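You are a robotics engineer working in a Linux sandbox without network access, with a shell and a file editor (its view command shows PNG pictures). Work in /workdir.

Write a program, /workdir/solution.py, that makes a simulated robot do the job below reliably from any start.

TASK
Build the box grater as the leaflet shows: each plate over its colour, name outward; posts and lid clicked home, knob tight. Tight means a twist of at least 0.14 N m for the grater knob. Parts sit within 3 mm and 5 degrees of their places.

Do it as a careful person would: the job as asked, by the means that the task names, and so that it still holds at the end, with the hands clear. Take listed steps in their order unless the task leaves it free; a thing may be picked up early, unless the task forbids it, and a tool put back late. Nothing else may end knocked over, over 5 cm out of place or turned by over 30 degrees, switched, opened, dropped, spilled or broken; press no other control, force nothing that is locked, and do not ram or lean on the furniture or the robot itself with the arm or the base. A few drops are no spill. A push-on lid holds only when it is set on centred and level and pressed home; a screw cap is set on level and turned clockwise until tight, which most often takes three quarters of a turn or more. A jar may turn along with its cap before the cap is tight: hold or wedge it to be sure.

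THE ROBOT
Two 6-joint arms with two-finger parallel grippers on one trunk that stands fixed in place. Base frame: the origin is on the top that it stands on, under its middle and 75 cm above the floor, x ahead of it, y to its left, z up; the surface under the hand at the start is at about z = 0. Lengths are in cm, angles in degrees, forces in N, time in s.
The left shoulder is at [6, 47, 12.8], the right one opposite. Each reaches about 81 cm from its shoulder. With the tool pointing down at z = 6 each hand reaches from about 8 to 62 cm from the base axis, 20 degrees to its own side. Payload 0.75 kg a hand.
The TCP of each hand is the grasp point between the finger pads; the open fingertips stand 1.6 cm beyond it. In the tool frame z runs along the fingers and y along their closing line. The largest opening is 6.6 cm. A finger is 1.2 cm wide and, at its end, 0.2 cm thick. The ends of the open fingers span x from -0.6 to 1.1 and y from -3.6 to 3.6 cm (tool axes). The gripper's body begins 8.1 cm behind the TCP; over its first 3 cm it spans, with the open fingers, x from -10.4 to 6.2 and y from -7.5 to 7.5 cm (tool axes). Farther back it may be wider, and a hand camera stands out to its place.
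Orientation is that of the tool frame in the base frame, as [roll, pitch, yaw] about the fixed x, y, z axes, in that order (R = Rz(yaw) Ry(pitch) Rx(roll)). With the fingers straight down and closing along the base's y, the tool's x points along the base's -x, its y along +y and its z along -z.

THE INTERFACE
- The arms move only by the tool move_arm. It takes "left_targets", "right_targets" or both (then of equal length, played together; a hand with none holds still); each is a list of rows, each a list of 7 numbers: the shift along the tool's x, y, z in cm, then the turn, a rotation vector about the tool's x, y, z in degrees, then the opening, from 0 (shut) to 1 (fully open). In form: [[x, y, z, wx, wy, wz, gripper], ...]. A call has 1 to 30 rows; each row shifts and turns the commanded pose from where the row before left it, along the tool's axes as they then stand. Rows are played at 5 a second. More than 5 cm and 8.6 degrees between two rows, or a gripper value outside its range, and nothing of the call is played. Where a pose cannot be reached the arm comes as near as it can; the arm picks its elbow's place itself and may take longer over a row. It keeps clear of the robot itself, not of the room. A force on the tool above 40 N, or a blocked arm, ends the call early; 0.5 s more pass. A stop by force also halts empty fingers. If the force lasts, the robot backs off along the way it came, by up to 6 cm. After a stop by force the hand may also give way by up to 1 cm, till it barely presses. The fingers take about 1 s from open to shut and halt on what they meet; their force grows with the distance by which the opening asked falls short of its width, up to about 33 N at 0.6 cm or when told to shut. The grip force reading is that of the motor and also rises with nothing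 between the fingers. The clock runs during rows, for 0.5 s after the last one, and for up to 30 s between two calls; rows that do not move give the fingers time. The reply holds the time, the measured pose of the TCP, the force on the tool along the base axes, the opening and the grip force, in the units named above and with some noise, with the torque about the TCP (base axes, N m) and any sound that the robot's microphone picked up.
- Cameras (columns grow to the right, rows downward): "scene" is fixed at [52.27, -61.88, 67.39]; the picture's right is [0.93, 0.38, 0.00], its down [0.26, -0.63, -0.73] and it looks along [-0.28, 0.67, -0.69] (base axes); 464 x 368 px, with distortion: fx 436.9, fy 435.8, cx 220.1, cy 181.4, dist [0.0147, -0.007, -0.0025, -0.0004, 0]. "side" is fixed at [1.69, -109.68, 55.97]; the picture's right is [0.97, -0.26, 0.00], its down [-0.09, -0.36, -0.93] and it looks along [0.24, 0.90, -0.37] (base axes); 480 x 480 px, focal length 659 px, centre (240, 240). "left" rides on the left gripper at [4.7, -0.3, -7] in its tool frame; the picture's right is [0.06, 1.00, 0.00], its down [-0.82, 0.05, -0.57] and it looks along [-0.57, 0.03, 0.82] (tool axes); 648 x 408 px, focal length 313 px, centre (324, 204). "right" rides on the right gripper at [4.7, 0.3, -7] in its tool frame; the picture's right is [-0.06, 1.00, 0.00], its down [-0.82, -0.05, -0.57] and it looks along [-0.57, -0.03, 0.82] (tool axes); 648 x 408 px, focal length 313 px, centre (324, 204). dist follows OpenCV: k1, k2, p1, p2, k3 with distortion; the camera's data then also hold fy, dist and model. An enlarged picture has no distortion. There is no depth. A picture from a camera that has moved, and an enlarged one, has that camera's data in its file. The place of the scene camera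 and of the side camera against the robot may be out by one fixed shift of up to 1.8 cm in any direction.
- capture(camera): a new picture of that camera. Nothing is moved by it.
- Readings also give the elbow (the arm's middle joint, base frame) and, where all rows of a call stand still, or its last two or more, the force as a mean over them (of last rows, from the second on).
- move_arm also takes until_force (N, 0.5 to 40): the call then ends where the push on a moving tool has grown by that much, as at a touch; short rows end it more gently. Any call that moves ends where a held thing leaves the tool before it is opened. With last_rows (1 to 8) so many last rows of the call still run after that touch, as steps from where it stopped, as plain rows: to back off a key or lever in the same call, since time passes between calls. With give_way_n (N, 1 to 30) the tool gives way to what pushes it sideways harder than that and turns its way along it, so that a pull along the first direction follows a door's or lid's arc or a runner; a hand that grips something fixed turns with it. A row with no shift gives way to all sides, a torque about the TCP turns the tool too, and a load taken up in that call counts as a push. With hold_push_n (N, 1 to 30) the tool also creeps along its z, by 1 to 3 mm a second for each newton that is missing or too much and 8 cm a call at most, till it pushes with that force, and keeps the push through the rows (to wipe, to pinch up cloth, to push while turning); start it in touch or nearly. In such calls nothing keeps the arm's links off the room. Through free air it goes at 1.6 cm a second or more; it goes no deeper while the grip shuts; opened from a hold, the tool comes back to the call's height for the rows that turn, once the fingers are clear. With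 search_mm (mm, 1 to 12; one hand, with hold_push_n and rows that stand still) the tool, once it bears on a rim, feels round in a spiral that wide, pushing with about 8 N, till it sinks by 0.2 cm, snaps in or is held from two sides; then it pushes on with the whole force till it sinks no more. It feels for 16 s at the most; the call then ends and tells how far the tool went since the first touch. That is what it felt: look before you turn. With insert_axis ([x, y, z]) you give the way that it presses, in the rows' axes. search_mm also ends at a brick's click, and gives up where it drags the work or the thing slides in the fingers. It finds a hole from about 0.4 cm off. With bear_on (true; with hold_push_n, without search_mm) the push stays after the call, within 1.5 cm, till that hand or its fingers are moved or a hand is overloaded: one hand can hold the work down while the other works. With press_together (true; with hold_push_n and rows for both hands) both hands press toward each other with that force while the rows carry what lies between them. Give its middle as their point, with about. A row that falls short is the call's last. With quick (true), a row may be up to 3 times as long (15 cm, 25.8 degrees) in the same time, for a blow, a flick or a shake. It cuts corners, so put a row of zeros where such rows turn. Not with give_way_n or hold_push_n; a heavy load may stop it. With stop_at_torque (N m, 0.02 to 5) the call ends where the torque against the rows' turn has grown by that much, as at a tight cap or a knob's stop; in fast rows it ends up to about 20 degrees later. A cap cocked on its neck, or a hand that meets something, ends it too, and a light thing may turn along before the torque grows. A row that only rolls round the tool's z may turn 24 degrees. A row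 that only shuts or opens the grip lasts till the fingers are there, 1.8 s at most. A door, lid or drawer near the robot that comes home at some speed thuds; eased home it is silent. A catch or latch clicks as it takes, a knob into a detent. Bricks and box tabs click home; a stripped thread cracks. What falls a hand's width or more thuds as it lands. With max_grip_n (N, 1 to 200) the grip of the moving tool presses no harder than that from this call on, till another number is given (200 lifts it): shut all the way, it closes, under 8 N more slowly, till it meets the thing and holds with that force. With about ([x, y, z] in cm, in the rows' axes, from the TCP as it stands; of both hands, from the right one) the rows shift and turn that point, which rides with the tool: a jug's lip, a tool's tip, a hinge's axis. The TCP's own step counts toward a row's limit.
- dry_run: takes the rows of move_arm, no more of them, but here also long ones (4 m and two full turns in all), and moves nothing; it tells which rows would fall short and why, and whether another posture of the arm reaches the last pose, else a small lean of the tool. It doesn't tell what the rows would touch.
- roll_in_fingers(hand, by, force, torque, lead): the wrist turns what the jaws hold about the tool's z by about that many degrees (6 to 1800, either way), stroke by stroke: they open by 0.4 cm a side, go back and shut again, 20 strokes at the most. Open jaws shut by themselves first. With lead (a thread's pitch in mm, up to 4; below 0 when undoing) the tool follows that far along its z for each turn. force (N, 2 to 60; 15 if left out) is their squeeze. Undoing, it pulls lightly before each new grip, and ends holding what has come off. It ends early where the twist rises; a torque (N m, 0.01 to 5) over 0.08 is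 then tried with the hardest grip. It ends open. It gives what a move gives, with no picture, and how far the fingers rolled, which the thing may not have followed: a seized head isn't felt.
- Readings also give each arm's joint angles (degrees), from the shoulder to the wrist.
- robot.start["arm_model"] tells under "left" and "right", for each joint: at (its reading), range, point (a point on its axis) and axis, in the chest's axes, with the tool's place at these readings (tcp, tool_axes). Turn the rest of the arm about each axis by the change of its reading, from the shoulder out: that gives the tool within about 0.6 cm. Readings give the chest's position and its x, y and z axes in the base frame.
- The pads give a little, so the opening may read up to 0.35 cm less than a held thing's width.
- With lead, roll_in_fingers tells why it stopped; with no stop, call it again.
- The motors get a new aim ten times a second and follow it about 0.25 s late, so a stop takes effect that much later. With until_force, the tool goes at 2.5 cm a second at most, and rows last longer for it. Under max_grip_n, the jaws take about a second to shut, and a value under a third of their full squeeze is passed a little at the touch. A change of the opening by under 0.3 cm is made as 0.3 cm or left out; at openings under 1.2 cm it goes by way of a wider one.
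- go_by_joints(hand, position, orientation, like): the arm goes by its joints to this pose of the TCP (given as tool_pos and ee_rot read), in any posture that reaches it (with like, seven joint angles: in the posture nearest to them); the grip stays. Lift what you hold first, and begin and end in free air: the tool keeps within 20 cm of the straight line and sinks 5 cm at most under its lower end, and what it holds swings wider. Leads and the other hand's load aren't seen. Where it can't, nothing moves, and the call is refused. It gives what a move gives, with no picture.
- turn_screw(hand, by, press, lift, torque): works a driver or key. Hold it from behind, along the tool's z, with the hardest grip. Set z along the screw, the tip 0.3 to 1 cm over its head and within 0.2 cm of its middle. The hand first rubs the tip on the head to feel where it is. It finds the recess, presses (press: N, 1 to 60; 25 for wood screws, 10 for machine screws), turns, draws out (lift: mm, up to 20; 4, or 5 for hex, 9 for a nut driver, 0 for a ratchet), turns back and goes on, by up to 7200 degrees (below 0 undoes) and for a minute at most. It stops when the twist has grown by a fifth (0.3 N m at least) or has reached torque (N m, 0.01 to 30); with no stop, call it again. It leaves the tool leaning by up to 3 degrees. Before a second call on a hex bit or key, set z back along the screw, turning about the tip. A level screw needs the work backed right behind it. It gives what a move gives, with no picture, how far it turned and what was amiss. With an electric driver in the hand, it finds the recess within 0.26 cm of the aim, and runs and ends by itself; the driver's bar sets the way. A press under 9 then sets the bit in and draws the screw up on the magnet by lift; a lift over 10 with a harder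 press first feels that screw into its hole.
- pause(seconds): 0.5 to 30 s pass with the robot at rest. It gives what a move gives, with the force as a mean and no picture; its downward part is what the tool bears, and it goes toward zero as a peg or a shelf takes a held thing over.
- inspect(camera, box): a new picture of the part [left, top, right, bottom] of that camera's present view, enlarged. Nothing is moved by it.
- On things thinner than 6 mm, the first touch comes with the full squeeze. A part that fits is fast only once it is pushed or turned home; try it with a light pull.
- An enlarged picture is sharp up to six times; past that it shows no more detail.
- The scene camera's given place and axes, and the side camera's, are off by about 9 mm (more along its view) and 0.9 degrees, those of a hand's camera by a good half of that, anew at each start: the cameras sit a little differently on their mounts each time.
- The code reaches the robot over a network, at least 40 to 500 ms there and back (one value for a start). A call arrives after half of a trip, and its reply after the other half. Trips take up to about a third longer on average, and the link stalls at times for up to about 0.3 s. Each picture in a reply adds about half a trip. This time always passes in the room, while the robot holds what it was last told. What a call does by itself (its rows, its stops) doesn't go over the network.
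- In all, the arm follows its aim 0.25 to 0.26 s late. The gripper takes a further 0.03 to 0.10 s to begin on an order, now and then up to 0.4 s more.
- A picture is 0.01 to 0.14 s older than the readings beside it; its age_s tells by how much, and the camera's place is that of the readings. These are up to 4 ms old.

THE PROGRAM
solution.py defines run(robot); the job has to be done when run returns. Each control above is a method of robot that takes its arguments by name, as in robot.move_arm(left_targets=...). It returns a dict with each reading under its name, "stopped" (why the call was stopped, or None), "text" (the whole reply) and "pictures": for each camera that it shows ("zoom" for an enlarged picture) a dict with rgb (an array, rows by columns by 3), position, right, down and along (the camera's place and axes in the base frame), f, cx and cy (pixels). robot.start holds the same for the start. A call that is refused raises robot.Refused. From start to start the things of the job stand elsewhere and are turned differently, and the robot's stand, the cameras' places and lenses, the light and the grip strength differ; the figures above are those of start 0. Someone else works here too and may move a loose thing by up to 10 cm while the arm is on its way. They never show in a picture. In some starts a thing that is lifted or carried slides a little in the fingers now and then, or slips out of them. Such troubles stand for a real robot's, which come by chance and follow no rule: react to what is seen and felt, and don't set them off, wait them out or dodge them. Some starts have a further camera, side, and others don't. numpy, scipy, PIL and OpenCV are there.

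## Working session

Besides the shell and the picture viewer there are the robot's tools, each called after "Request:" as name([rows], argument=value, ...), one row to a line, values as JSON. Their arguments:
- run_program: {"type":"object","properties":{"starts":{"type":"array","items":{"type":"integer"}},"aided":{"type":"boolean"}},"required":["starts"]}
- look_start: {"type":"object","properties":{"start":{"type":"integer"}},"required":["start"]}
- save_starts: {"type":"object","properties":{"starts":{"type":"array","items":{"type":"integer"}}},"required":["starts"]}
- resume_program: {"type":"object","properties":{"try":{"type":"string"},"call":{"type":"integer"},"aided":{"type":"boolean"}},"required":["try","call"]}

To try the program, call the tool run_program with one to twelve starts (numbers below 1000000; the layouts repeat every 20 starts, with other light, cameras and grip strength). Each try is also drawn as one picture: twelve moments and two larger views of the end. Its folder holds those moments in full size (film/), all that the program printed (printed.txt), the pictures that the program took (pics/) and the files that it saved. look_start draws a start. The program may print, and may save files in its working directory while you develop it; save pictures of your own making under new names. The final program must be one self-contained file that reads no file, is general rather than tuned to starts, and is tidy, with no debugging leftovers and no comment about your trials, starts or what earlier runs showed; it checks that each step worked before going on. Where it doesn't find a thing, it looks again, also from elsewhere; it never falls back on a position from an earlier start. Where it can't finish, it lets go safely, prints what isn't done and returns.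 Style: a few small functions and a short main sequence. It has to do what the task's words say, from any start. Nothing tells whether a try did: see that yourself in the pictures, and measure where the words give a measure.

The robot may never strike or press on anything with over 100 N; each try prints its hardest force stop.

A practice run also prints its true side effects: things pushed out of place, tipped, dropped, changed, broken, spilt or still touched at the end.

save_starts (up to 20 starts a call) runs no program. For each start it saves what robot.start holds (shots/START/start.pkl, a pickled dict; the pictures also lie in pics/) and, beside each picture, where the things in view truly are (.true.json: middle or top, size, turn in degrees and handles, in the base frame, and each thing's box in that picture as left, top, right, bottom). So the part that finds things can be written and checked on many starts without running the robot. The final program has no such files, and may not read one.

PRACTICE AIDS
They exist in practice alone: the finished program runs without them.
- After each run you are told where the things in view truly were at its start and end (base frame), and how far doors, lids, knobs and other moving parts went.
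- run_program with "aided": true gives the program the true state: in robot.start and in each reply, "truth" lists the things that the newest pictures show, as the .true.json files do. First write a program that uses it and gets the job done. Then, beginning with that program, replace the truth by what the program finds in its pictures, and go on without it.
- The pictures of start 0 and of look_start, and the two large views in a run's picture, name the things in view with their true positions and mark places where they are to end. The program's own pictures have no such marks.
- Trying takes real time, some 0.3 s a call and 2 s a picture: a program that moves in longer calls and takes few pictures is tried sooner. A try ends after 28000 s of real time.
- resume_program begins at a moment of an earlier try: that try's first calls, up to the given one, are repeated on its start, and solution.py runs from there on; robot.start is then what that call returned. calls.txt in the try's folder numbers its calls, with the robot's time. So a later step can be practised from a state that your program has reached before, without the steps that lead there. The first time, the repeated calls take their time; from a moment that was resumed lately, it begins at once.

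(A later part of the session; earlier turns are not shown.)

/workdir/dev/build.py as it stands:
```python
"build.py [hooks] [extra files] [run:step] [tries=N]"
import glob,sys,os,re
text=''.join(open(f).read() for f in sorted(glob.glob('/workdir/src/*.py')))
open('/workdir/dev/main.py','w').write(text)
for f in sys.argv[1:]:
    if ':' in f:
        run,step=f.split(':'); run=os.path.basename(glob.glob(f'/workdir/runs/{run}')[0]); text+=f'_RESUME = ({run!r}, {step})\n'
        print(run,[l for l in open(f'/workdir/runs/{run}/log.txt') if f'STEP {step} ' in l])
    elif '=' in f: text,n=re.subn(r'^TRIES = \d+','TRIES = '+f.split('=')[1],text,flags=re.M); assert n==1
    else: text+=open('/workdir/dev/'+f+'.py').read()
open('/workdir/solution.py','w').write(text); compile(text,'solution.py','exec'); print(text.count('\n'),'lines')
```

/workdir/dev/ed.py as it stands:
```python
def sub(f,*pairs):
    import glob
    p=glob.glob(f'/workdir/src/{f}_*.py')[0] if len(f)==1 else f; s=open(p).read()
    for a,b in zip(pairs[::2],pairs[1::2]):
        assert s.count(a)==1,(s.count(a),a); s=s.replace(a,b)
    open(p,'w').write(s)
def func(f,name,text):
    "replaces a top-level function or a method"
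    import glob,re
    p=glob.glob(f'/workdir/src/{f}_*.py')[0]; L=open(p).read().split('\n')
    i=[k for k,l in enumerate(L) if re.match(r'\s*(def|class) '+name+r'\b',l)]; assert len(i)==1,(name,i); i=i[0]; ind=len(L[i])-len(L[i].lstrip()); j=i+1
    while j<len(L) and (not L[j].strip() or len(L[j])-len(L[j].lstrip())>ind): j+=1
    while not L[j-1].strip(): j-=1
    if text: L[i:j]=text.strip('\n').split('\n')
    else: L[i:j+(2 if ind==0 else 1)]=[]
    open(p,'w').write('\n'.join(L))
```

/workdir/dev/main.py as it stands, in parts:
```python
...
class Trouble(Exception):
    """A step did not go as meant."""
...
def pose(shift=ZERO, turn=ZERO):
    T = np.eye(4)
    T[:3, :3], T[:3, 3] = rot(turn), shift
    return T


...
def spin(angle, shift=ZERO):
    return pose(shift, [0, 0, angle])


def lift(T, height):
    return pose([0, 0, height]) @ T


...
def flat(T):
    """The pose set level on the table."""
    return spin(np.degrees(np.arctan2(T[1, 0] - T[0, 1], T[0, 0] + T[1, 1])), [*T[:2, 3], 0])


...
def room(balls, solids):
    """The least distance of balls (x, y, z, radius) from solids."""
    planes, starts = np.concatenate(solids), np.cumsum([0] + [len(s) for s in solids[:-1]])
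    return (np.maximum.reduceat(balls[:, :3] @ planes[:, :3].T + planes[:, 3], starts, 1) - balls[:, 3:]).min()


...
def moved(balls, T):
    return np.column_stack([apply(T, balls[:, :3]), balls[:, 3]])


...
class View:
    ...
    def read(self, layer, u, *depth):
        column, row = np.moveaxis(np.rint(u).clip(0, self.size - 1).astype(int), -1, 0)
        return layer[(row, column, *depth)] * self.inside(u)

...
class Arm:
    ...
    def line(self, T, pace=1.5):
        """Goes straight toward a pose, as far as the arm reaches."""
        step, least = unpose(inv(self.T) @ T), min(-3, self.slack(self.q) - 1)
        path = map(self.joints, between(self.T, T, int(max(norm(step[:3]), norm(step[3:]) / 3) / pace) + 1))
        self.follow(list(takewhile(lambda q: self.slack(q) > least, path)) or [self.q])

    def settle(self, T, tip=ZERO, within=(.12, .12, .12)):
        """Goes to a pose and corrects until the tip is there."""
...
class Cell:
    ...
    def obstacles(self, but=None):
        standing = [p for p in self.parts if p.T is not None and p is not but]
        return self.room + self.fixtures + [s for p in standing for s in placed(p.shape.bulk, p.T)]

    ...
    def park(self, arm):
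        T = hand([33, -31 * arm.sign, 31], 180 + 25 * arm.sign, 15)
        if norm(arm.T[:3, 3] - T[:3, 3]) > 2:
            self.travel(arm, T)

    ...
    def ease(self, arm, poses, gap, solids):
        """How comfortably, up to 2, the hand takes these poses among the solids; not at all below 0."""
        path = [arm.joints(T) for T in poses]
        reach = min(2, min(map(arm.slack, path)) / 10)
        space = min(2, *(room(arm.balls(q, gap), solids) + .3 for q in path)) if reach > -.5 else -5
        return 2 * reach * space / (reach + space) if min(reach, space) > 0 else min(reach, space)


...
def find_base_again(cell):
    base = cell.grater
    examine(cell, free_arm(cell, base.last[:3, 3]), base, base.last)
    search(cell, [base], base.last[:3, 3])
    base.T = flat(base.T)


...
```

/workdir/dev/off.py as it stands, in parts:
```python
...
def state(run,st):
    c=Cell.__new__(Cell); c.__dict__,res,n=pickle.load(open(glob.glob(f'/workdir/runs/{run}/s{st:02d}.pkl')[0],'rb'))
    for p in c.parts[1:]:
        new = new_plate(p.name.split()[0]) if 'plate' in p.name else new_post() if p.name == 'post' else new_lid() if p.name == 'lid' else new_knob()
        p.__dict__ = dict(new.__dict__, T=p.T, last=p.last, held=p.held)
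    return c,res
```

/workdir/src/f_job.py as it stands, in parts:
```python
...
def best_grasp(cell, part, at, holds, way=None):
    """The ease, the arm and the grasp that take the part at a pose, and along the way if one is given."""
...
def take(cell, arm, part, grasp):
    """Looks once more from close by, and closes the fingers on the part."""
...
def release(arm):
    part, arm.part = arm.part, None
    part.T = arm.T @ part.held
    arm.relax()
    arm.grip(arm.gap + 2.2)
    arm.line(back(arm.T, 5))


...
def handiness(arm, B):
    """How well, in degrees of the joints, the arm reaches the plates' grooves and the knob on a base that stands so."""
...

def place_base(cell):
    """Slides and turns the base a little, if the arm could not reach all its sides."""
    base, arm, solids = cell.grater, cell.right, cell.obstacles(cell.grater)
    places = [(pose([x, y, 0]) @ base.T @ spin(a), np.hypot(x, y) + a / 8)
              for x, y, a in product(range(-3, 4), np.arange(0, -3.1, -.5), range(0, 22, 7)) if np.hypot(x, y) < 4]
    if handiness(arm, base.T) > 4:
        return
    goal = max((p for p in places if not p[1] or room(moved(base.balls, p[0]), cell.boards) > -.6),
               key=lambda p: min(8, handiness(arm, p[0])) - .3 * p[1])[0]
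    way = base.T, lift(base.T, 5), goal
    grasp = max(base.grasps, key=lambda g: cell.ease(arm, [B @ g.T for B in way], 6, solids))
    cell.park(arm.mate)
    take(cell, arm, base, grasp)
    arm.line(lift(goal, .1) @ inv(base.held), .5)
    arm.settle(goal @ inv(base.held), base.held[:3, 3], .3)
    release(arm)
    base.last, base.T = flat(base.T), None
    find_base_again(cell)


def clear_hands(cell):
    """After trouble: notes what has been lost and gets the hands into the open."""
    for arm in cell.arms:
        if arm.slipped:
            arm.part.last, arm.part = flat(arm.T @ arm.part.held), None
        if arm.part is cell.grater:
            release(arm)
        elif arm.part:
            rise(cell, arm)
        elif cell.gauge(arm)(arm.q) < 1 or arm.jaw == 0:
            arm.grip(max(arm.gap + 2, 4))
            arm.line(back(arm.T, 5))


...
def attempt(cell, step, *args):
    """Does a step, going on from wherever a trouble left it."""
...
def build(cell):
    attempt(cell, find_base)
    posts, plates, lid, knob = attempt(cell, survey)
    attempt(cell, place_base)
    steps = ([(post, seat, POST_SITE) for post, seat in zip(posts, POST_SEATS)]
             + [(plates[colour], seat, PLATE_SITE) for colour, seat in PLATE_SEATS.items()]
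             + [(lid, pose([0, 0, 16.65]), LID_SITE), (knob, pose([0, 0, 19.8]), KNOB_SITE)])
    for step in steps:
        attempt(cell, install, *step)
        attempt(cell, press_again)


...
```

```bash
cd /workdir/dev; cat > e69.py <<'E'
from ed import *
s=open('/workdir/src/f_job.py').read()
a=s.index('def place_base(cell):'); b=s.index('def clear_hands(cell):')
s=s[:a]+'''def place_base(cell, home):
    """Slides and turns the base a little from its first place, if the arm could not reach all its sides there."""
    if handiness(cell.right, home) > 4:
        return
    base = cell.grater
    places = [(pose([x, y, 0]) @ home @ spin(a), np.hypot(x, y) + a / 8)
              for x, y, a in product(range(-3, 4), np.arange(0, -3.1, -.5), range(0, 22, 7)) if np.hypot(x, y) < 4]
    goal = max((p for p in places if not p[1] or room(moved(base.balls, p[0]), cell.boards) > -.6),
               key=lambda p: min(8, handiness(cell.right, p[0])) - .3 * p[1])[0]
    _, arm, grasp = best_grasp(cell, base, base.T, base.grasps, [goal])
    cell.park(arm.mate)
    take(cell, arm, base, grasp)
    arm.line(lift(goal, .1) @ inv(base.held), .5)
    arm.settle(goal @ inv(base.held), base.held[:3, 3], .3)
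    release(arm)
    base.last, base.T = flat(base.T), None
    find_base_again(cell)
    if handiness(cell.right, base.T) < -3:
        raise Trouble('the base is not within reach')


'''+s[b:]
s=s.replace("    attempt(cell, place_base)\n","    attempt(cell, place_base, cell.grater.T)\n")
open('/workdir/src/f_job.py','w').write(s)
E
python3 e69.py; cd ..; python3 dev/build.py hooks; cd dev; cat > t39.py <<'E'
from off import *
rng=np.random.default_rng(0)
for f in sorted(glob.glob('/workdir/runs/065_start*/s03.pkl')):
    run=f.split('/')[3]; cell,_=state(run,3); base=cell.grater; home=base.T
    if handiness(cell.right,home)>4: continue
    places = [(pose([x, y, 0]) @ home @ spin(a), np.hypot(x, y) + a / 8)
              for x, y, a in product(range(-3, 4), np.arange(0, -3.1, -.5), range(0, 22, 7)) if np.hypot(x, y) < 4]
    goal = max((p for p in places if not p[1] or room(moved(base.balls, p[0]), cell.boards) > -.6),
               key=lambda p: min(8, handiness(cell.right, p[0])) - .3 * p[1])[0]
    e,arm,g=best_grasp(cell,base,home,base.grasps,[goal]); solids=cell.obstacles(base)
    old=max(base.grasps, key=lambda g: cell.ease(cell.right, [B @ g.T for B in (home,lift(home,5),goal)], 6, solids))
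    ids=[id(x) for x in base.grasps]
    out=[]
    for k in range(300):
        d=rng.uniform(3,10); a=rng.uniform(0,7); B=pose([d*np.cos(a),d*np.sin(a),0])@home@spin(rng.uniform(-20,20))
        if room(moved(base.balls,B),cell.boards)<-1.2 or len(out)>25: continue
        r=best_grasp(cell,base,B,base.grasps,[goal]); out.append((round(r[0],2),r[1].side,*B[:2,3].round(0)))
    print(run,round(e,2),arm.side,ids.index(id(g)),'old',ids.index(id(old)),'worst moved',sorted(out)[:2],sum(o[1]=='left' for o in out),len(out))
E
python3 t39.py
```

```text
1625 lines
065_start173 1.78 left 0 old 0 worst moved [(np.float64(1.22), 'left', np.float64(17.0), np.float64(-2.0)), (np.float64(1.43), 'right', np.float64(18.0), np.float64(-3.0))] 8 26
065_start179 1.71 right 1 old 1 worst moved [(np.float64(1.51), 'right', np.float64(34.0), np.float64(-1.0)), (np.float64(1.51), 'right', np.float64(34.0), np.float64(1.0))] 0 26
065_start212 1.78 right 0 old 4 worst moved [(np.float64(1.44), 'right', np.float64(42.0), np.float64(-6.0)), (np.float64(1.51), 'right', np.float64(42.0), np.float64(-10.0))] 0 26
065_start213 1.78 left 0 old 0 worst moved [(np.float64(1.48), 'right', np.float64(19.0), np.float64(-2.0)), (np.float64(1.49), 'right', np.float64(18.0), np.float64(-4.0))] 7 26
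065_start217 1.78 left 0 old 0 worst moved [(np.float64(1.42), 'right', np.float64(35.0), np.float64(-1.0)), (np.float64(1.61), 'right', np.float64(19.0), np.float64(-3.0))] 8 26
065_start219 1.71 right 1 old 1 worst moved [(np.float64(1.51), 'right', np.float64(35.0), np.float64(-2.0)), (np.float64(1.51), 'right', np.float64(35.0), np.float64(0.0))] 1 26
065_start224 1.78 right 0 old 6 worst moved [(np.float64(1.43), 'right', np.float64(41.0), np.float64(-7.0)), (np.float64(1.51), 'right', np.float64(40.0), np.float64(-6.0))] 0 26
065_start226 1.71 right 1 old 4 worst moved [(np.float64(1.51), 'right', np.float64(38.0), np.float64(-4.0)), (np.float64(1.51), 'right', np.float64(39.0), np.float64(-4.0))] 0 26
065_start233 1.78 left 0 old 0 worst moved [(np.float64(1.32), 'left', np.float64(18.0), np.float64(-2.0)), (np.float64(1.37), 'right', np.float64(36.0), np.float64(-1.0))] 9 26
065_start237 1.78 right 0 old 0 worst moved [(np.float64(1.26), 'right', np.float64(17.0), np.float64(-2.0)), (np.float64(1.43), 'left', np.float64(18.0), np.float64(2.0))] 1 26
065_start239 1.71 right 1 old 1 worst moved [(np.float64(1.5), 'right', np.float64(34.0), np.float64(-1.0)), (np.float64(1.5), 'right', np.float64(38.0), np.float64(0.0))] 2 26
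```

```bash
cd /workdir/dev; python3 - <<'E'
import re
s=open('t39.py').read()
s=s.replace("r=best_grasp(cell,base,B,base.grasps,[goal]); out.append((round(r[0],2),r[1].side,*B[:2,3].round(0)))",
"r=max(cell.ease(cell.right, [P @ g.T for P in (B,lift(B,5),goal)], 6, solids) for g in base.grasps); out.append((float(round(r,2)),'r',*B[:2,3].round(0).tolist()))").replace("len(out)>25","len(out)>80")
open('t39.py','w').write(s)
E
python3 t39.py
```

```text
065_start173 1.78 left 0 old 0 worst moved [(1.14, 'r', 17.0, 1.0), (1.17, 'r', 17.0, -2.0)] 0 81
065_start179 1.71 right 1 old 1 worst moved [(1.78, 'r', 22.0, -3.0), (1.78, 'r', 22.0, 0.0)] 0 81
065_start212 1.78 right 0 old 4 worst moved [(1.78, 'r', 23.0, -7.0), (1.78, 'r', 23.0, -6.0)] 0 81
065_start213 1.78 left 0 old 0 worst moved [(1.14, 'r', 17.0, -0.0), (1.14, 'r', 36.0, -1.0)] 0 81
065_start217 1.78 left 0 old 0 worst moved [(1.45, 'r', 19.0, 1.0), (1.46, 'r', 17.0, -3.0)] 0 81
065_start219 1.71 right 1 old 1 worst moved [(1.77, 'r', 35.0, -2.0), (1.77, 'r', 35.0, -2.0)] 0 81
065_start224 1.78 right 0 old 6 worst moved [(1.78, 'r', 23.0, -9.0), (1.78, 'r', 23.0, -8.0)] 0 81
065_start226 1.71 right 1 old 4 worst moved [(1.59, 'r', 44.0, -6.0), (1.64, 'r', 43.0, -4.0)] 0 81
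065_start233 1.78 left 0 old 0 worst moved [(1.01, 'r', 17.0, 0.0), (1.15, 'r', 18.0, 1.0)] 0 81
065_start237 1.78 right 0 old 0 worst moved [(1.26, 'r', 17.0, -2.0), (1.4, 'r', 17.0, -2.0)] 0 81
065_start239 1.71 right 1 old 1 worst moved [(1.76, 'r', 33.0, 1.0), (1.76, 'r', 34.0, -1.0)] 0 81
```

```bash
cd /workdir/dev; cat > e70.py <<'E'
from ed import *
sub('f','''    if handiness(cell.right, home) > 4:
        return
    base = cell.grater
''','''    base, arm, solids = cell.grater, cell.right, cell.obstacles(cell.grater)
    if handiness(arm, home) > 4:
        return
''','min(8, handiness(cell.right, p[0]))','min(8, handiness(arm, p[0]))',
'''    _, arm, grasp = best_grasp(cell, base, base.T, base.grasps, [goal])
''','''    way = base.T, lift(base.T, 5), goal
    grasp = max(base.grasps, key=lambda g: cell.ease(arm, [B @ g.T for B in way], 6, solids))
''','if handiness(cell.right, base.T) < -3','if handiness(arm, base.T) < -3')
E
python3 e70.py; cd ..; python3 dev/build.py hooks; sed -n '/^def place_base/,/^def clear_hands/p' src/f_job.py
```

```text
1626 lines
def place_base(cell, home):
    """Slides and turns the base a little from its first place, if the arm could not reach all its sides there."""
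    base, arm, solids = cell.grater, cell.right, cell.obstacles(cell.grater)
    if handiness(arm, home) > 4:
        return
    places = [(pose([x, y, 0]) @ home @ spin(a), np.hypot(x, y) + a / 8)
              for x, y, a in product(range(-3, 4), np.arange(0, -3.1, -.5), range(0, 22, 7)) if np.hypot(x, y) < 4]
    goal = max((p for p in places if not p[1] or room(moved(base.balls, p[0]), cell.boards) > -.6),
               key=lambda p: min(8, handiness(arm, p[0])) - .3 * p[1])[0]
    way = base.T, lift(base.T, 5), goal
    grasp = max(base.grasps, key=lambda g: cell.ease(arm, [B @ g.T for B in way], 6, solids))
    cell.park(arm.mate)
    take(cell, arm, base, grasp)
    arm.line(lift(goal, .1) @ inv(base.held), .5)
    arm.settle(goal @ inv(base.held), base.held[:3, 3], .3)
    release(arm)
    base.last, base.T = flat(base.T), None
    find_base_again(cell)
    if handiness(arm, base.T) < -3:
        raise Trouble('the base is not within reach')


def clear_hands(cell):
```

Request:
run_program(starts=[306,312,313,314,315,316,317,318,319,326,332,324])

```text
start 306: the program ran to its end; ended at 908 s after 397 calls; force stops 0; side effects: none; picture: runs/067_start306/film.png
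truly, at the start (base frame, cm): grater base middle [33.4, -6.2, 1.5], turned -89.0 degrees; coarse grating plate middle [37.2, -24.6, 7.3], turned -90.0 degrees; medium grating plate middle [25.2, -24.6, 7.3], turned -90.0 degrees; fine grating plate middle [43.2, -24.6, 7.3], turned -90.0 degrees; zest grating plate middle [31.2, -24.6, 7.3], turned -90.0 degrees; grooved post middle [43.5, 22.5, 8.8], turned -90.0 degrees; grooved post middle [43.6, 17.5, 8.8], turned -90.0 degrees; grooved post middle [43.6, 12.5, 8.8], turned -90.0 degrees; grooved post middle [43.6, 7.5, 8.8], turned -90.0 degrees; grater lid middle [30.1, 10.9, 3.0], turned -90.0 degrees; grater knob middle [37.6, 26.2, 2.7], turned -7.0 degrees; grater frame board middle [35.1, 14.9, 1.4], turned -90.0 degrees; grater plate board middle [34.5, -28.6, 1.4], turned -90.0 degrees; grater leaflet middle [63.1, -3.8, 13.3], turned -90.0 degrees
truly, at the end (base frame, cm): grater base middle [31.4, -7.8, 1.5], turned -96.0 degrees; coarse grating plate middle [27.0, -7.3, 9.5], turned -96.0 degrees; medium grating plate middle [31.0, -12.4, 9.5], turned -6.0 degrees; fine grating plate middle [35.9, -8.3, 9.5], turned 84.0 degrees; zest grating plate middle [31.9, -3.4, 9.5], turned 174.0 degrees; grooved post middle [26.5, -11.8, 9.4], turned -96.0 degrees; grooved post middle [35.4, -12.8, 9.4], turned -96.0 degrees; grooved post middle [27.4, -2.9, 9.4], turned -96.0 degrees; grooved post middle [36.4, -3.8, 9.4], turned -95.0 degrees; grater lid middle [31.4, -7.8, 18.8], turned -6.0 degrees; grater knob middle [31.4, -7.8, 21.7], turned -132.0 degrees; grater plate board middle [34.5, -28.6, 1.4], turned -90.0 degrees; grater frame board middle [35.1, 14.9, 1.4], turned -90.0 degrees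; checked towel middle [64.1, 40.4, 1.9], its own corners [[60.2, 50.6, 0.1], [54.9, 41.1, 0.1], [71.9, 35.1, 1.0], [72.2, 38.5, 0.1]], 22% lying open
The grater is built.
[397 907s] END real 1416 cpu 66

start 312: the program ran to its end; ended at 1040 s after 429 calls; force stops 0; side effects: none; picture: runs/067_start312/film.png
truly, at the start (base frame, cm): grater base middle [33.3, -6.3, 1.5], turned -89.0 degrees; coarse grating plate middle [37.6, -25.6, 7.3], turned -89.0 degrees; medium grating plate middle [25.6, -25.8, 7.3], turned -89.0 degrees; fine grating plate middle [43.6, -25.5, 7.3], turned -89.0 degrees; zest grating plate middle [31.6, -25.7, 7.3], turned -89.0 degrees; grooved post middle [43.0, 22.1, 8.8], turned -90.0 degrees; grooved post middle [43.0, 17.1, 8.8], turned -90.0 degrees; grooved post middle [43.0, 12.1, 8.8], turned -90.0 degrees; grooved post middle [43.0, 7.1, 8.8], turned -90.0 degrees; grater lid middle [32.6, 11.7, 3.0], turned 170.0 degrees; grater knob middle [31.1, 25.8, 2.7], turned -151.0 degrees; grater plate board middle [35.0, -29.6, 1.4], turned -89.0 degrees; grater frame board middle [34.5, 14.6, 1.4], turned -90.0 degrees; grater leaflet middle [60.3, -1.5, 13.3], turned -92.0 degrees
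truly, at the end (base frame, cm): grater base middle [32.6, -6.7, 1.5], turned -93.0 degrees; coarse grating plate middle [28.1, -6.5, 9.5], turned -92.0 degrees; medium grating plate middle [32.3, -11.3, 9.5], turned -3.0 degrees; fine grating plate middle [37.1, -6.9, 9.5], turned 88.0 degrees; zest grating plate middle [32.8, -2.2, 9.5], turned 178.0 degrees; grooved post middle [27.9, -11.0, 9.4], turned -92.0 degrees; grooved post middle [36.9, -11.4, 9.4], turned -92.0 degrees; grooved post middle [28.3, -2.1, 9.4], turned -92.0 degrees; grooved post middle [37.3, -2.4, 9.4], turned -92.0 degrees; grater lid middle [32.6, -6.7, 18.8], turned 177.0 degrees; grater knob middle [32.6, -6.7, 21.7], turned -94.0 degrees; grater plate board middle [35.0, -29.6, 1.4], turned -89.0 degrees; grater frame board middle [34.4, 14.6, 1.4], turned -90.0 degrees; checked towel middle [64.1, 40.4, 1.9], its own corners [[60.2, 50.6, 0.1], [54.8, 41.1, 0.1], [71.9, 35.1, 1.0], [72.2, 38.5, 0.1]], 22% lying open
[133 349s] TROUBLE install post Trouble('the post does not go in')
The grater is built.
[429 1039s] END real 1612 cpu 72

start 313: the program ran to its end; ended at 1023 s after 473 calls; force stops 0; side effects: none; picture: runs/067_start313/film.png
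truly, at the start (base frame, cm): grater base middle [26.2, -0.8, 1.5], turned -91.0 degrees; coarse grating plate middle [33.6, -20.8, 7.3], turned -91.0 degrees; medium grating plate middle [21.6, -20.6, 7.3], turned -91.0 degrees; fine grating plate middle [39.6, -20.9, 7.3], turned -91.0 degrees; zest grating plate middle [27.6, -20.7, 7.3], turned -91.0 degrees; grooved post middle [38.0, 27.1, 8.8], turned -90.0 degrees; grooved post middle [38.0, 22.1, 8.8], turned -90.0 degrees; grooved post middle [38.0, 17.1, 8.8], turned -90.0 degrees; grooved post middle [38.0, 12.1, 8.8], turned -90.0 degrees; grater lid middle [24.5, 15.6, 3.0], turned -90.0 degrees; grater knob middle [30.6, 38.8, 1.9], turned 17.0 degrees; grater leaflet middle [55.8, 3.0, 13.3], turned -90.0 degrees; grater plate board middle [30.8, -24.7, 1.4], turned -91.0 degrees; grater frame board middle [29.5, 19.6, 1.4], turned -90.0 degrees
truly, at the end (base frame, cm): grater base middle [28.5, -3.7, 1.5], turned -78.0 degrees; coarse grating plate middle [24.1, -4.8, 9.5], turned -78.0 degrees; medium grating plate middle [29.5, -8.1, 9.5], turned 12.0 degrees; fine grating plate middle [32.9, -2.8, 9.5], turned 102.0 degrees; zest grating plate middle [27.7, 0.7, 9.5], turned -168.0 degrees; grooved post middle [25.1, -9.1, 9.4], turned -77.0 degrees; grooved post middle [33.9, -7.2, 9.4], turned -77.0 degrees; grooved post middle [23.2, -0.3, 9.4], turned -78.0 degrees; grooved post middle [32.0, 1.6, 9.4], turned -78.0 degrees; grater lid middle [28.5, -3.7, 18.8], turned 12.0 degrees; grater knob middle [28.5, -3.7, 21.7], turned 89.0 degrees; grater plate board middle [30.7, -24.7, 1.4], turned -91.0 degrees; grater frame board middle [29.5, 19.6, 1.4], turned -90.0 degrees; checked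 towel middle [59.1, 45.4, 1.9], its own corners [[55.2, 55.6, 0.1], [49.9, 46.1, 0.1], [66.9, 40.1, 1.0], [67.2, 43.5, 0.1]], 22% lying open; grater leaflet middle [55.8, 3.0, 13.3], turned -90.0 degrees
[174 397s] TROUBLE install blue plate Trouble('stopped in row 5 (right hand): the held thing left the tool; the commanded pose is now the measured one')
The grater is built.
[473 1023s] END real 1632 cpu 94

start 314: the program ran to its end; ended at 866 s after 404 calls; force stops 0; side effects: none; picture: runs/067_start314/film.png
truly, at the start (base frame, cm): grater base middle [26.7, -11.5, 1.5], turned -86.0 degrees; coarse grating plate middle [33.5, -30.9, 7.3], turned -90.0 degrees; medium grating plate middle [21.5, -30.9, 7.3], turned -90.0 degrees; fine grating plate middle [39.5, -30.9, 7.3], turned -90.0 degrees; zest grating plate middle [27.5, -30.9, 7.3], turned -90.0 degrees; grooved post middle [38.9, 17.6, 8.8], turned -87.0 degrees; grooved post middle [39.2, 12.6, 8.8], turned -87.0 degrees; grooved post middle [39.4, 7.6, 8.8], turned -87.0 degrees; grooved post middle [39.7, 2.6, 8.8], turned -87.0 degrees; grater lid middle [21.4, 6.7, 3.0], turned -170.0 degrees; grater knob middle [30.1, 29.7, 1.9], turned -163.0 degrees; grater frame board middle [30.8, 9.7, 1.4], turned -87.0 degrees; grater plate board middle [30.8, -34.9, 1.4], turned -90.0 degrees; grater leaflet middle [57.0, -11.5, 13.3], turned -91.0 degrees; checked towel middle [59.1, 35.4, 1.9], its own corners [[55.2, 45.6, 0.1], [49.8, 36.1, 0.1], [66.9, 30.1, 1.0], [67.2, 33.5, 0.1]], 22% lying open
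truly, at the end (base frame, cm): grater base middle [26.6, -11.4, 1.5], turned -88.0 degrees; coarse grating plate middle [22.1, -11.5, 9.5], turned -88.0 degrees; medium grating plate middle [26.7, -15.9, 9.5], turned 2.0 degrees; fine grating plate middle [31.0, -11.3, 9.5], turned 92.0 degrees; zest grating plate middle [26.4, -6.9, 9.5], turned -178.0 degrees; grooved post middle [22.3, -16.0, 9.4], turned -88.0 degrees; grooved post middle [31.3, -15.7, 9.4], turned -88.0 degrees; grooved post middle [21.9, -7.1, 9.4], turned -88.0 degrees; grooved post middle [30.9, -6.7, 9.4], turned -88.0 degrees; grater lid middle [26.6, -11.4, 18.8], turned -88.0 degrees; grater knob middle [26.6, -11.4, 21.7], turned -12.0 degrees; grater plate board middle [30.8, -34.9, 1.4], turned -90.0 degrees; grater leaflet middle [57.0, -11.5, 13.3], turned -91.0 degrees; grater frame board middle [30.8, 9.7, 1.4], turned -87.0 degrees; checked towel middle [59.1, 35.4, 1.9], its own corners [[55.2, 45.6, 0.1], [49.8, 36.1, 0.1], [66.9, 30.1, 1.0], [67.2, 33.5, 0.1]], 22% lying open
The grater is built.
[404 866s] END real 1364 cpu 62

start 315: the program ran to its end; ended at 932 s after 406 calls; force stops 0; side effects: none; picture: runs/067_start315/film.png
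truly, at the start (base frame, cm): grater base middle [31.0, -7.0, 1.5], turned -90.0 degrees; coarse grating plate middle [38.3, -26.4, 7.3], turned -88.0 degrees; medium grating plate middle [26.3, -26.9, 7.3], turned -88.0 degrees; fine grating plate middle [44.3, -26.2, 7.3], turned -88.0 degrees; zest grating plate middle [32.3, -26.7, 7.3], turned -88.0 degrees; grooved post middle [43.0, 22.1, 8.8], turned -90.0 degrees; grooved post middle [43.0, 17.1, 8.8], turned -90.0 degrees; grooved post middle [43.0, 12.1, 8.8], turned -90.0 degrees; grooved post middle [43.0, 7.1, 8.8], turned -90.0 degrees; grater lid middle [29.5, 10.6, 3.0], turned -90.0 degrees; grater knob middle [28.1, 33.3, 1.9], turned 111.0 degrees; grater frame board middle [34.5, 14.6, 1.4], turned -90.0 degrees; grater plate board middle [35.8, -30.5, 1.4], turned -88.0 degrees; grater leaflet middle [62.0, -4.6, 13.3], turned -87.0 degrees
truly, at the end (base frame, cm): grater base middle [30.9, -7.0, 1.5], turned -96.0 degrees; coarse grating plate middle [26.5, -6.6, 9.5], turned -95.0 degrees; medium grating plate middle [30.5, -11.5, 9.5], turned -5.0 degrees; fine grating plate middle [35.4, -7.4, 9.5], turned 85.0 degrees; zest grating plate middle [31.3, -2.5, 9.5], turned 175.0 degrees; grooved post middle [26.0, -11.0, 9.4], turned -96.0 degrees; grooved post middle [34.9, -11.9, 9.4], turned -96.0 degrees; grooved post middle [26.9, -2.1, 9.4], turned -95.0 degrees; grooved post middle [35.8, -3.0, 9.4], turned -97.0 degrees; grater lid middle [30.9, -7.0, 18.8], turned -5.0 degrees; grater knob middle [30.9, -7.0, 21.7], turned 148.0 degrees; grater plate board middle [35.8, -30.5, 1.4], turned -88.0 degrees; grater frame board middle [34.4, 14.7, 1.4], turned -90.0 degrees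; checked towel middle [64.1, 40.4, 1.9], its own corners [[60.2, 50.6, 0.1], [54.8, 41.1, 0.1], [71.9, 35.1, 1.0], [72.2, 38.5, 0.1]], 22% lying open; grater leaflet middle [62.0, -4.6, 13.3], turned -87.0 degrees
[142 341s] TROUBLE install post Trouble('the post is not over its place')
[153 370s] TROUBLE install post Trouble('the post does not go in')
The grater is built.
[406 932s] END real 1522 cpu 70

start 316: the program ran to its end; ended at 883 s after 405 calls; force stops 0; side effects: none; picture: runs/067_start316/film.png
truly, at the start (base frame, cm): grater base middle [26.0, -12.0, 1.5], turned -90.0 degrees; coarse grating plate middle [33.1, -31.2, 7.3], turned -88.0 degrees; medium grating plate middle [21.1, -31.7, 7.3], turned -88.0 degrees; fine grating plate middle [39.1, -30.9, 7.3], turned -88.0 degrees; zest grating plate middle [27.1, -31.4, 7.3], turned -88.0 degrees; grooved post middle [37.3, 16.3, 8.8], turned -92.0 degrees; grooved post middle [37.2, 11.3, 8.8], turned -92.0 degrees; grooved post middle [37.0, 6.3, 8.8], turned -92.0 degrees; grooved post middle [36.8, 1.3, 8.8], turned -92.0 degrees; grater lid middle [23.4, 5.3, 3.0], turned -92.0 degrees; grater knob middle [18.9, 27.5, 1.9], turned -25.0 degrees; grater frame board middle [28.6, 9.1, 1.4], turned -92.0 degrees; grater plate board middle [30.5, -35.3, 1.4], turned -88.0 degrees; grater leaflet middle [55.1, -18.0, 13.3], turned -90.0 degrees; checked towel middle [59.1, 35.4, 1.9], its own corners [[55.2, 45.6, 0.1], [49.8, 36.1, 0.1], [66.9, 30.1, 1.0], [67.2, 33.5, 0.1]], 22% lying open
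truly, at the end (base frame, cm): grater base middle [25.8, -11.9, 1.5], turned -94.0 degrees; coarse grating plate middle [21.3, -11.5, 9.5], turned -94.0 degrees; medium grating plate middle [25.4, -16.4, 9.5], turned -4.0 degrees; fine grating plate middle [30.3, -12.3, 9.5], turned 86.0 degrees; zest grating plate middle [26.1, -7.3, 9.5], turned 176.0 degrees; grooved post middle [21.0, -16.1, 9.4], turned -94.0 degrees; grooved post middle [30.0, -16.7, 9.4], turned -94.0 degrees; grooved post middle [21.7, -7.1, 9.4], turned -94.0 degrees; grooved post middle [30.6, -7.7, 9.4], turned -94.0 degrees; grater lid middle [25.8, -11.9, 18.8], turned -95.0 degrees; grater knob middle [25.8, -11.9, 21.7], turned 36.0 degrees; grater plate board middle [30.5, -35.3, 1.4], turned -88.0 degrees; grater leaflet middle [55.1, -18.0, 13.3], turned -90.0 degrees; grater frame board middle [28.6, 9.1, 1.4], turned -92.0 degrees; checked towel middle [59.1, 35.4, 1.9], its own corners [[55.2, 45.6, 0.1], [49.8, 36.1, 0.1], [66.9, 30.1, 1.0], [67.2, 33.5, 0.1]], 22% lying open
[146 332s] TROUBLE install post Trouble('the post does not go in')
The grater is built.
[405 883s] END real 1379 cpu 62

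start 317: the program ran to its end; ended at 948 s after 426 calls; force stops 0; side effects: none; picture: runs/067_start317/film.png
truly, at the start (base frame, cm): grater base middle [26.0, -2.0, 1.5], turned -90.0 degrees; coarse grating plate middle [34.3, -21.0, 7.3], turned -92.0 degrees; medium grating plate middle [22.3, -20.6, 7.3], turned -92.0 degrees; fine grating plate middle [40.3, -21.3, 7.3], turned -92.0 degrees; zest grating plate middle [28.3, -20.8, 7.3], turned -92.0 degrees; grooved post middle [38.0, 27.1, 8.8], turned -90.0 degrees; grooved post middle [38.0, 22.1, 8.8], turned -90.0 degrees; grooved post middle [38.0, 17.1, 8.8], turned -90.0 degrees; grooved post middle [38.0, 12.1, 8.8], turned -90.0 degrees; grater lid middle [25.7, 19.0, 3.0], turned -14.0 degrees; grater knob middle [19.3, 36.0, 1.9], turned 111.0 degrees; grater frame board middle [29.5, 19.6, 1.4], turned -90.0 degrees; grater leaflet middle [56.9, -1.8, 13.3], turned -90.0 degrees; grater plate board middle [31.4, -24.9, 1.4], turned -92.0 degrees; checked towel middle [59.1, 45.4, 1.9], its own corners [[55.2, 55.6, 0.1], [49.9, 46.1, 0.1], [66.9, 40.1, 1.0], [67.2, 43.5, 0.1]], 22% lying open
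truly, at the end (base frame, cm): grater base middle [28.1, -4.4, 1.5], turned -89.0 degrees; coarse grating plate middle [23.5, -4.6, 9.5], turned -89.0 degrees; medium grating plate middle [28.1, -8.9, 9.5], turned 1.0 degrees; fine grating plate middle [32.6, -4.3, 9.5], turned 91.0 degrees; zest grating plate middle [27.9, 0.1, 9.5], turned -179.0 degrees; grooved post middle [23.7, -9.0, 9.4], turned -89.0 degrees; grooved post middle [32.7, -8.8, 9.4], turned -89.0 degrees; grooved post middle [23.5, 0.0, 9.4], turned -88.0 degrees; grooved post middle [32.5, 0.2, 9.4], turned -88.0 degrees; grater lid middle [28.1, -4.4, 18.8], turned 91.0 degrees; grater knob middle [28.1, -4.4, 21.7], turned -68.0 degrees; grater plate board middle [31.4, -24.9, 1.4], turned -92.0 degrees; grater frame board middle [29.5, 19.6, 1.4], turned -90.0 degrees; checked towel middle [59.1, 45.4, 1.9], its own corners [[55.2, 55.6, 0.1], [49.9, 46.1, 0.1], [66.9, 40.1, 1.0], [67.2, 43.5, 0.1]], 22% lying open; grater leaflet middle [56.9, -1.8, 13.3], turned -90.0 degrees
The grater is built.
[426 948s] END real 1484 cpu 64

start 318: the program ran to its end; ended at 850 s after 391 calls; force stops 0; side effects: none; picture: runs/067_start318/film.png
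truly, at the start (base frame, cm): grater base middle [31.0, -12.0, 1.5], turned -90.0 degrees; coarse grating plate middle [37.5, -30.1, 7.3], turned -88.0 degrees; medium grating plate middle [25.5, -30.6, 7.3], turned -88.0 degrees; fine grating plate middle [43.5, -29.9, 7.3], turned -88.0 degrees; zest grating plate middle [31.5, -30.3, 7.3], turned -88.0 degrees; grooved post middle [43.0, 17.1, 8.8], turned -90.0 degrees; grooved post middle [43.0, 12.1, 8.8], turned -90.0 degrees; grooved post middle [43.0, 7.1, 8.8], turned -90.0 degrees; grooved post middle [43.0, 2.1, 8.8], turned -90.0 degrees; grater lid middle [20.3, 7.1, 2.8], turned -80.0 degrees; grater knob middle [39.8, 24.8, 1.9], turned 96.0 degrees; grater frame board middle [34.5, 9.6, 1.4], turned -90.0 degrees; grater plate board middle [34.9, -34.2, 1.4], turned -88.0 degrees; grater leaflet middle [61.5, -20.5, 13.3], turned -91.0 degrees
truly, at the end (base frame, cm): grater base middle [30.8, -11.7, 1.5], turned -93.0 degrees; coarse grating plate middle [26.2, -11.6, 9.5], turned -92.0 degrees; medium grating plate middle [30.6, -16.2, 9.5], turned -2.0 degrees; fine grating plate middle [35.2, -12.0, 9.5], turned 88.0 degrees; zest grating plate middle [30.9, -7.3, 9.5], turned 178.0 degrees; grooved post middle [26.1, -16.0, 9.4], turned -93.0 degrees; grooved post middle [35.1, -16.5, 9.4], turned -93.0 degrees; grooved post middle [26.5, -7.0, 9.4], turned -93.0 degrees; grooved post middle [35.5, -7.5, 9.4], turned -93.0 degrees; grater lid middle [30.8, -11.7, 18.8], turned -3.0 degrees; grater knob middle [30.8, -11.7, 21.7], turned 79.0 degrees; grater plate board middle [34.9, -34.2, 1.4], turned -88.0 degrees; grater leaflet middle [61.5, -20.5, 13.3], turned -91.0 degrees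; grater frame board middle [34.5, 9.6, 1.4], turned -90.0 degrees; checked towel middle [64.1, 35.4, 1.9], its own corners [[60.2, 45.6, 0.1], [54.8, 36.1, 0.1], [71.9, 30.1, 1.0], [72.2, 33.5, 0.1]], 22% lying open
[71 173s] TROUBLE install post Trouble('the post does not go in')
The grater is built.
[391 850s] END real 1365 cpu 63

start 319: the program ran to its end; ended at 956 s after 464 calls; force stops 0; side effects: none; picture: runs/067_start319/film.png
truly, at the start (base frame, cm): grater base middle [31.0, -2.0, 1.5], turned -90.0 degrees; coarse grating plate middle [38.7, -20.4, 7.3], turned -92.0 degrees; medium grating plate middle [26.7, -19.9, 7.3], turned -92.0 degrees; fine grating plate middle [44.7, -20.7, 7.3], turned -92.0 degrees; zest grating plate middle [32.7, -20.1, 7.3], turned -92.0 degrees; grooved post middle [43.0, 27.1, 8.8], turned -90.0 degrees; grooved post middle [43.0, 22.1, 8.8], turned -90.0 degrees; grooved post middle [43.0, 17.1, 8.8], turned -90.0 degrees; grooved post middle [43.0, 12.1, 8.8], turned -90.0 degrees; grater lid middle [29.6, 20.7, 3.0], turned 113.0 degrees; grater knob middle [41.9, 39.2, 1.9], turned 23.0 degrees; grater frame board middle [34.5, 19.6, 1.4], turned -90.0 degrees; grater plate board middle [35.8, -24.3, 1.4], turned -92.0 degrees; grater leaflet middle [61.7, 5.0, 13.3], turned -92.0 degrees; checked towel middle [64.1, 45.4, 1.9], its own corners [[60.2, 55.6, 0.1], [54.9, 46.1, 0.1], [71.9, 40.1, 1.0], [72.2, 43.5, 0.1]], 22% lying open
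truly, at the end (base frame, cm): grater base middle [29.1, -4.6, 1.5], turned -95.0 degrees; coarse grating plate middle [24.6, -4.3, 9.5], turned -95.0 degrees; medium grating plate middle [28.8, -9.1, 9.5], turned -4.0 degrees; fine grating plate middle [33.6, -5.0, 9.5], turned 85.0 degrees; zest grating plate middle [29.5, -0.2, 9.5], turned 176.0 degrees; grooved post middle [24.2, -8.7, 9.4], turned -95.0 degrees; grooved post middle [33.2, -9.5, 9.4], turned -95.0 degrees; grooved post middle [25.0, 0.2, 9.4], turned -94.0 degrees; grooved post middle [33.9, -0.5, 9.4], turned -95.0 degrees; grater lid middle [29.1, -4.6, 18.8], turned 175.0 degrees; grater knob middle [29.1, -4.6, 21.7], turned -122.0 degrees; grater plate board middle [35.8, -24.3, 1.4], turned -92.0 degrees; grater frame board middle [34.5, 19.6, 1.4], turned -90.0 degrees
[166 366s] TROUBLE install post Trouble('the post does not go in')
[174 383s] TROUBLE install post Trouble('the post is not over its place')
The grater is built.
[464 956s] END real 1498 cpu 70

start 326: the program ran to its end; ended at 947 s after 421 calls; force stops 0; side effects: none; picture: runs/067_start326/film.png
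truly, at the start (base frame, cm): grater base middle [33.4, -6.2, 1.5], turned -89.0 degrees; coarse grating plate middle [37.2, -24.6, 7.3], turned -90.0 degrees; medium grating plate middle [25.2, -24.6, 7.3], turned -90.0 degrees; fine grating plate middle [43.2, -24.6, 7.3], turned -90.0 degrees; zest grating plate middle [31.2, -24.6, 7.3], turned -90.0 degrees; grooved post middle [43.5, 22.5, 8.8], turned -90.0 degrees; grooved post middle [43.6, 17.5, 8.8], turned -90.0 degrees; grooved post middle [43.6, 12.5, 8.8], turned -90.0 degrees; grooved post middle [43.6, 7.5, 8.8], turned -90.0 degrees; grater lid middle [30.1, 10.9, 3.0], turned -90.0 degrees; grater knob middle [37.6, 26.3, 2.7], turned -7.0 degrees; grater frame board middle [35.1, 14.9, 1.4], turned -90.0 degrees; grater plate board middle [34.5, -28.6, 1.4], turned -90.0 degrees; grater leaflet middle [63.1, -3.8, 13.3], turned -90.0 degrees
truly, at the end (base frame, cm): grater base middle [32.0, -8.1, 1.5], turned -98.0 degrees; coarse grating plate middle [27.6, -7.4, 9.5], turned -98.0 degrees; medium grating plate middle [31.4, -12.6, 9.5], turned -8.0 degrees; fine grating plate middle [36.5, -8.8, 9.5], turned 82.0 degrees; zest grating plate middle [32.7, -3.7, 9.5], turned 172.0 degrees; grooved post middle [26.9, -11.9, 9.4], turned -98.0 degrees; grooved post middle [35.8, -13.3, 9.4], turned -98.0 degrees; grooved post middle [28.3, -3.0, 9.4], turned -98.0 degrees; grooved post middle [37.2, -4.3, 9.4], turned -97.0 degrees; grater lid middle [32.0, -8.1, 18.8], turned -8.0 degrees; grater knob middle [32.0, -8.1, 21.7], turned 63.0 degrees; grater plate board middle [34.5, -28.6, 1.4], turned -90.0 degrees; grater frame board middle [35.1, 15.0, 1.4], turned -90.0 degrees; checked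 towel middle [64.1, 40.4, 1.9], its own corners [[60.2, 50.6, 0.1], [54.8, 41.1, 0.1], [71.9, 35.1, 1.0], [72.2, 38.5, 0.1]], 22% lying open
The grater is built.
[421 947s] END real 1485 cpu 67

start 332: the program ran to its end; ended at 988 s after 415 calls; force stops 0; side effects: none; picture: runs/067_start332/film.png
truly, at the start (base frame, cm): grater base middle [33.3, -6.3, 1.5], turned -89.0 degrees; coarse grating plate middle [37.6, -25.6, 7.3], turned -89.0 degrees; medium grating plate middle [25.6, -25.8, 7.3], turned -89.0 degrees; fine grating plate middle [43.6, -25.5, 7.3], turned -89.0 degrees; zest grating plate middle [31.6, -25.7, 7.3], turned -89.0 degrees; grooved post middle [43.0, 22.1, 8.8], turned -90.0 degrees; grooved post middle [43.0, 17.1, 8.8], turned -90.0 degrees; grooved post middle [43.0, 12.1, 8.8], turned -90.0 degrees; grooved post middle [43.0, 7.1, 8.8], turned -90.0 degrees; grater lid middle [32.6, 11.7, 3.0], turned 169.0 degrees; grater knob middle [31.1, 25.8, 2.7], turned -151.0 degrees; grater plate board middle [35.0, -29.7, 1.4], turned -89.0 degrees; grater frame board middle [34.5, 14.6, 1.4], turned -90.0 degrees; grater leaflet middle [60.3, -1.5, 13.3], turned -92.0 degrees
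truly, at the end (base frame, cm): grater base middle [33.2, -6.4, 1.5], turned -91.0 degrees; coarse grating plate middle [28.7, -6.4, 9.5], turned -91.0 degrees; medium grating plate middle [33.2, -10.9, 9.5], turned 0.0 degrees; fine grating plate middle [37.7, -6.5, 9.5], turned 90.0 degrees; zest grating plate middle [33.3, -1.9, 9.5], turned 180.0 degrees; grooved post middle [28.7, -10.9, 9.4], turned -90.0 degrees; grooved post middle [37.7, -11.0, 9.4], turned -90.0 degrees; grooved post middle [28.8, -1.9, 9.4], turned -91.0 degrees; grooved post middle [37.8, -2.0, 9.4], turned -90.0 degrees; grater lid middle [33.2, -6.4, 18.8], turned 179.0 degrees; grater knob middle [33.2, -6.4, 21.7], turned -93.0 degrees; grater plate board middle [35.0, -29.7, 1.4], turned -89.0 degrees; grater frame board middle [34.5, 14.6, 1.4], turned -90.0 degrees; checked towel middle [64.1, 40.4, 1.9], its own corners [[60.2, 50.6, 0.1], [54.9, 41.1, 0.1], [71.9, 35.1, 1.0], [72.2, 38.5, 0.1]], 22% lying open
The grater is built.
[415 987s] END real 1537 cpu 61

start 324: the program ran to its end; ended at 1035 s after 476 calls; force stops 0; side effects: none; picture: runs/067_start324/film.png
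truly, at the start (base frame, cm): grater base middle [31.8, -5.8, 1.5], turned -88.0 degrees; coarse grating plate middle [37.9, -26.2, 7.3], turned -93.0 degrees; medium grating plate middle [25.9, -25.6, 7.3], turned -93.0 degrees; fine grating plate middle [43.9, -26.5, 7.3], turned -93.0 degrees; zest grating plate middle [31.9, -25.9, 7.3], turned -93.0 degrees; grooved post middle [42.7, 22.2, 8.8], turned -89.0 degrees; grooved post middle [42.7, 17.2, 8.8], turned -89.0 degrees; grooved post middle [42.8, 12.2, 8.8], turned -89.0 degrees; grooved post middle [42.8, 7.2, 8.8], turned -89.0 degrees; grater lid middle [29.3, 10.6, 3.0], turned -89.0 degrees; grater knob middle [40.4, 34.8, 1.9], turned 104.0 degrees; grater plate board middle [35.0, -30.1, 1.4], turned -93.0 degrees; grater frame board middle [34.3, 14.6, 1.4], turned -89.0 degrees; grater leaflet middle [61.7, -10.7, 13.3], turned -92.0 degrees
truly, at the end (base frame, cm): grater base middle [31.6, -7.0, 1.5], turned -89.0 degrees; coarse grating plate middle [27.1, -7.1, 9.5], turned -89.0 degrees; medium grating plate middle [31.7, -11.6, 9.5], turned 1.0 degrees; fine grating plate middle [36.1, -6.9, 9.5], turned 91.0 degrees; zest grating plate middle [31.5, -2.5, 9.5], turned -179.0 degrees; grooved post middle [27.1, -11.6, 9.4], turned -88.0 degrees; grooved post middle [36.1, -11.4, 9.4], turned -89.0 degrees; grooved post middle [27.0, -2.6, 9.4], turned -89.0 degrees; grooved post middle [36.0, -2.4, 9.4], turned -89.0 degrees; grater lid middle [31.6, -7.0, 18.8], turned 2.0 degrees; grater knob middle [31.6, -7.0, 21.7], turned 63.0 degrees; grater plate board middle [35.0, -30.1, 1.4], turned -93.0 degrees; grater frame board middle [34.2, 14.6, 1.4], turned -89.0 degrees;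 grater leaflet middle [61.7, -10.7, 13.3], turned -92.0 degrees; checked towel middle [64.1, 40.4, 1.9], its own corners [[60.2, 50.6, 0.1], [54.9, 41.1, 0.1], [71.9, 35.1, 1.0], [72.2, 38.5, 0.1]], 22% lying open
[170 387s] TROUBLE install post Trouble('the post does not go in')
[347 740s] TROUBLE install knob Trouble('the knob is not where it was')
The grater is built.
[476 1034s] END real 1690 cpu 86
```

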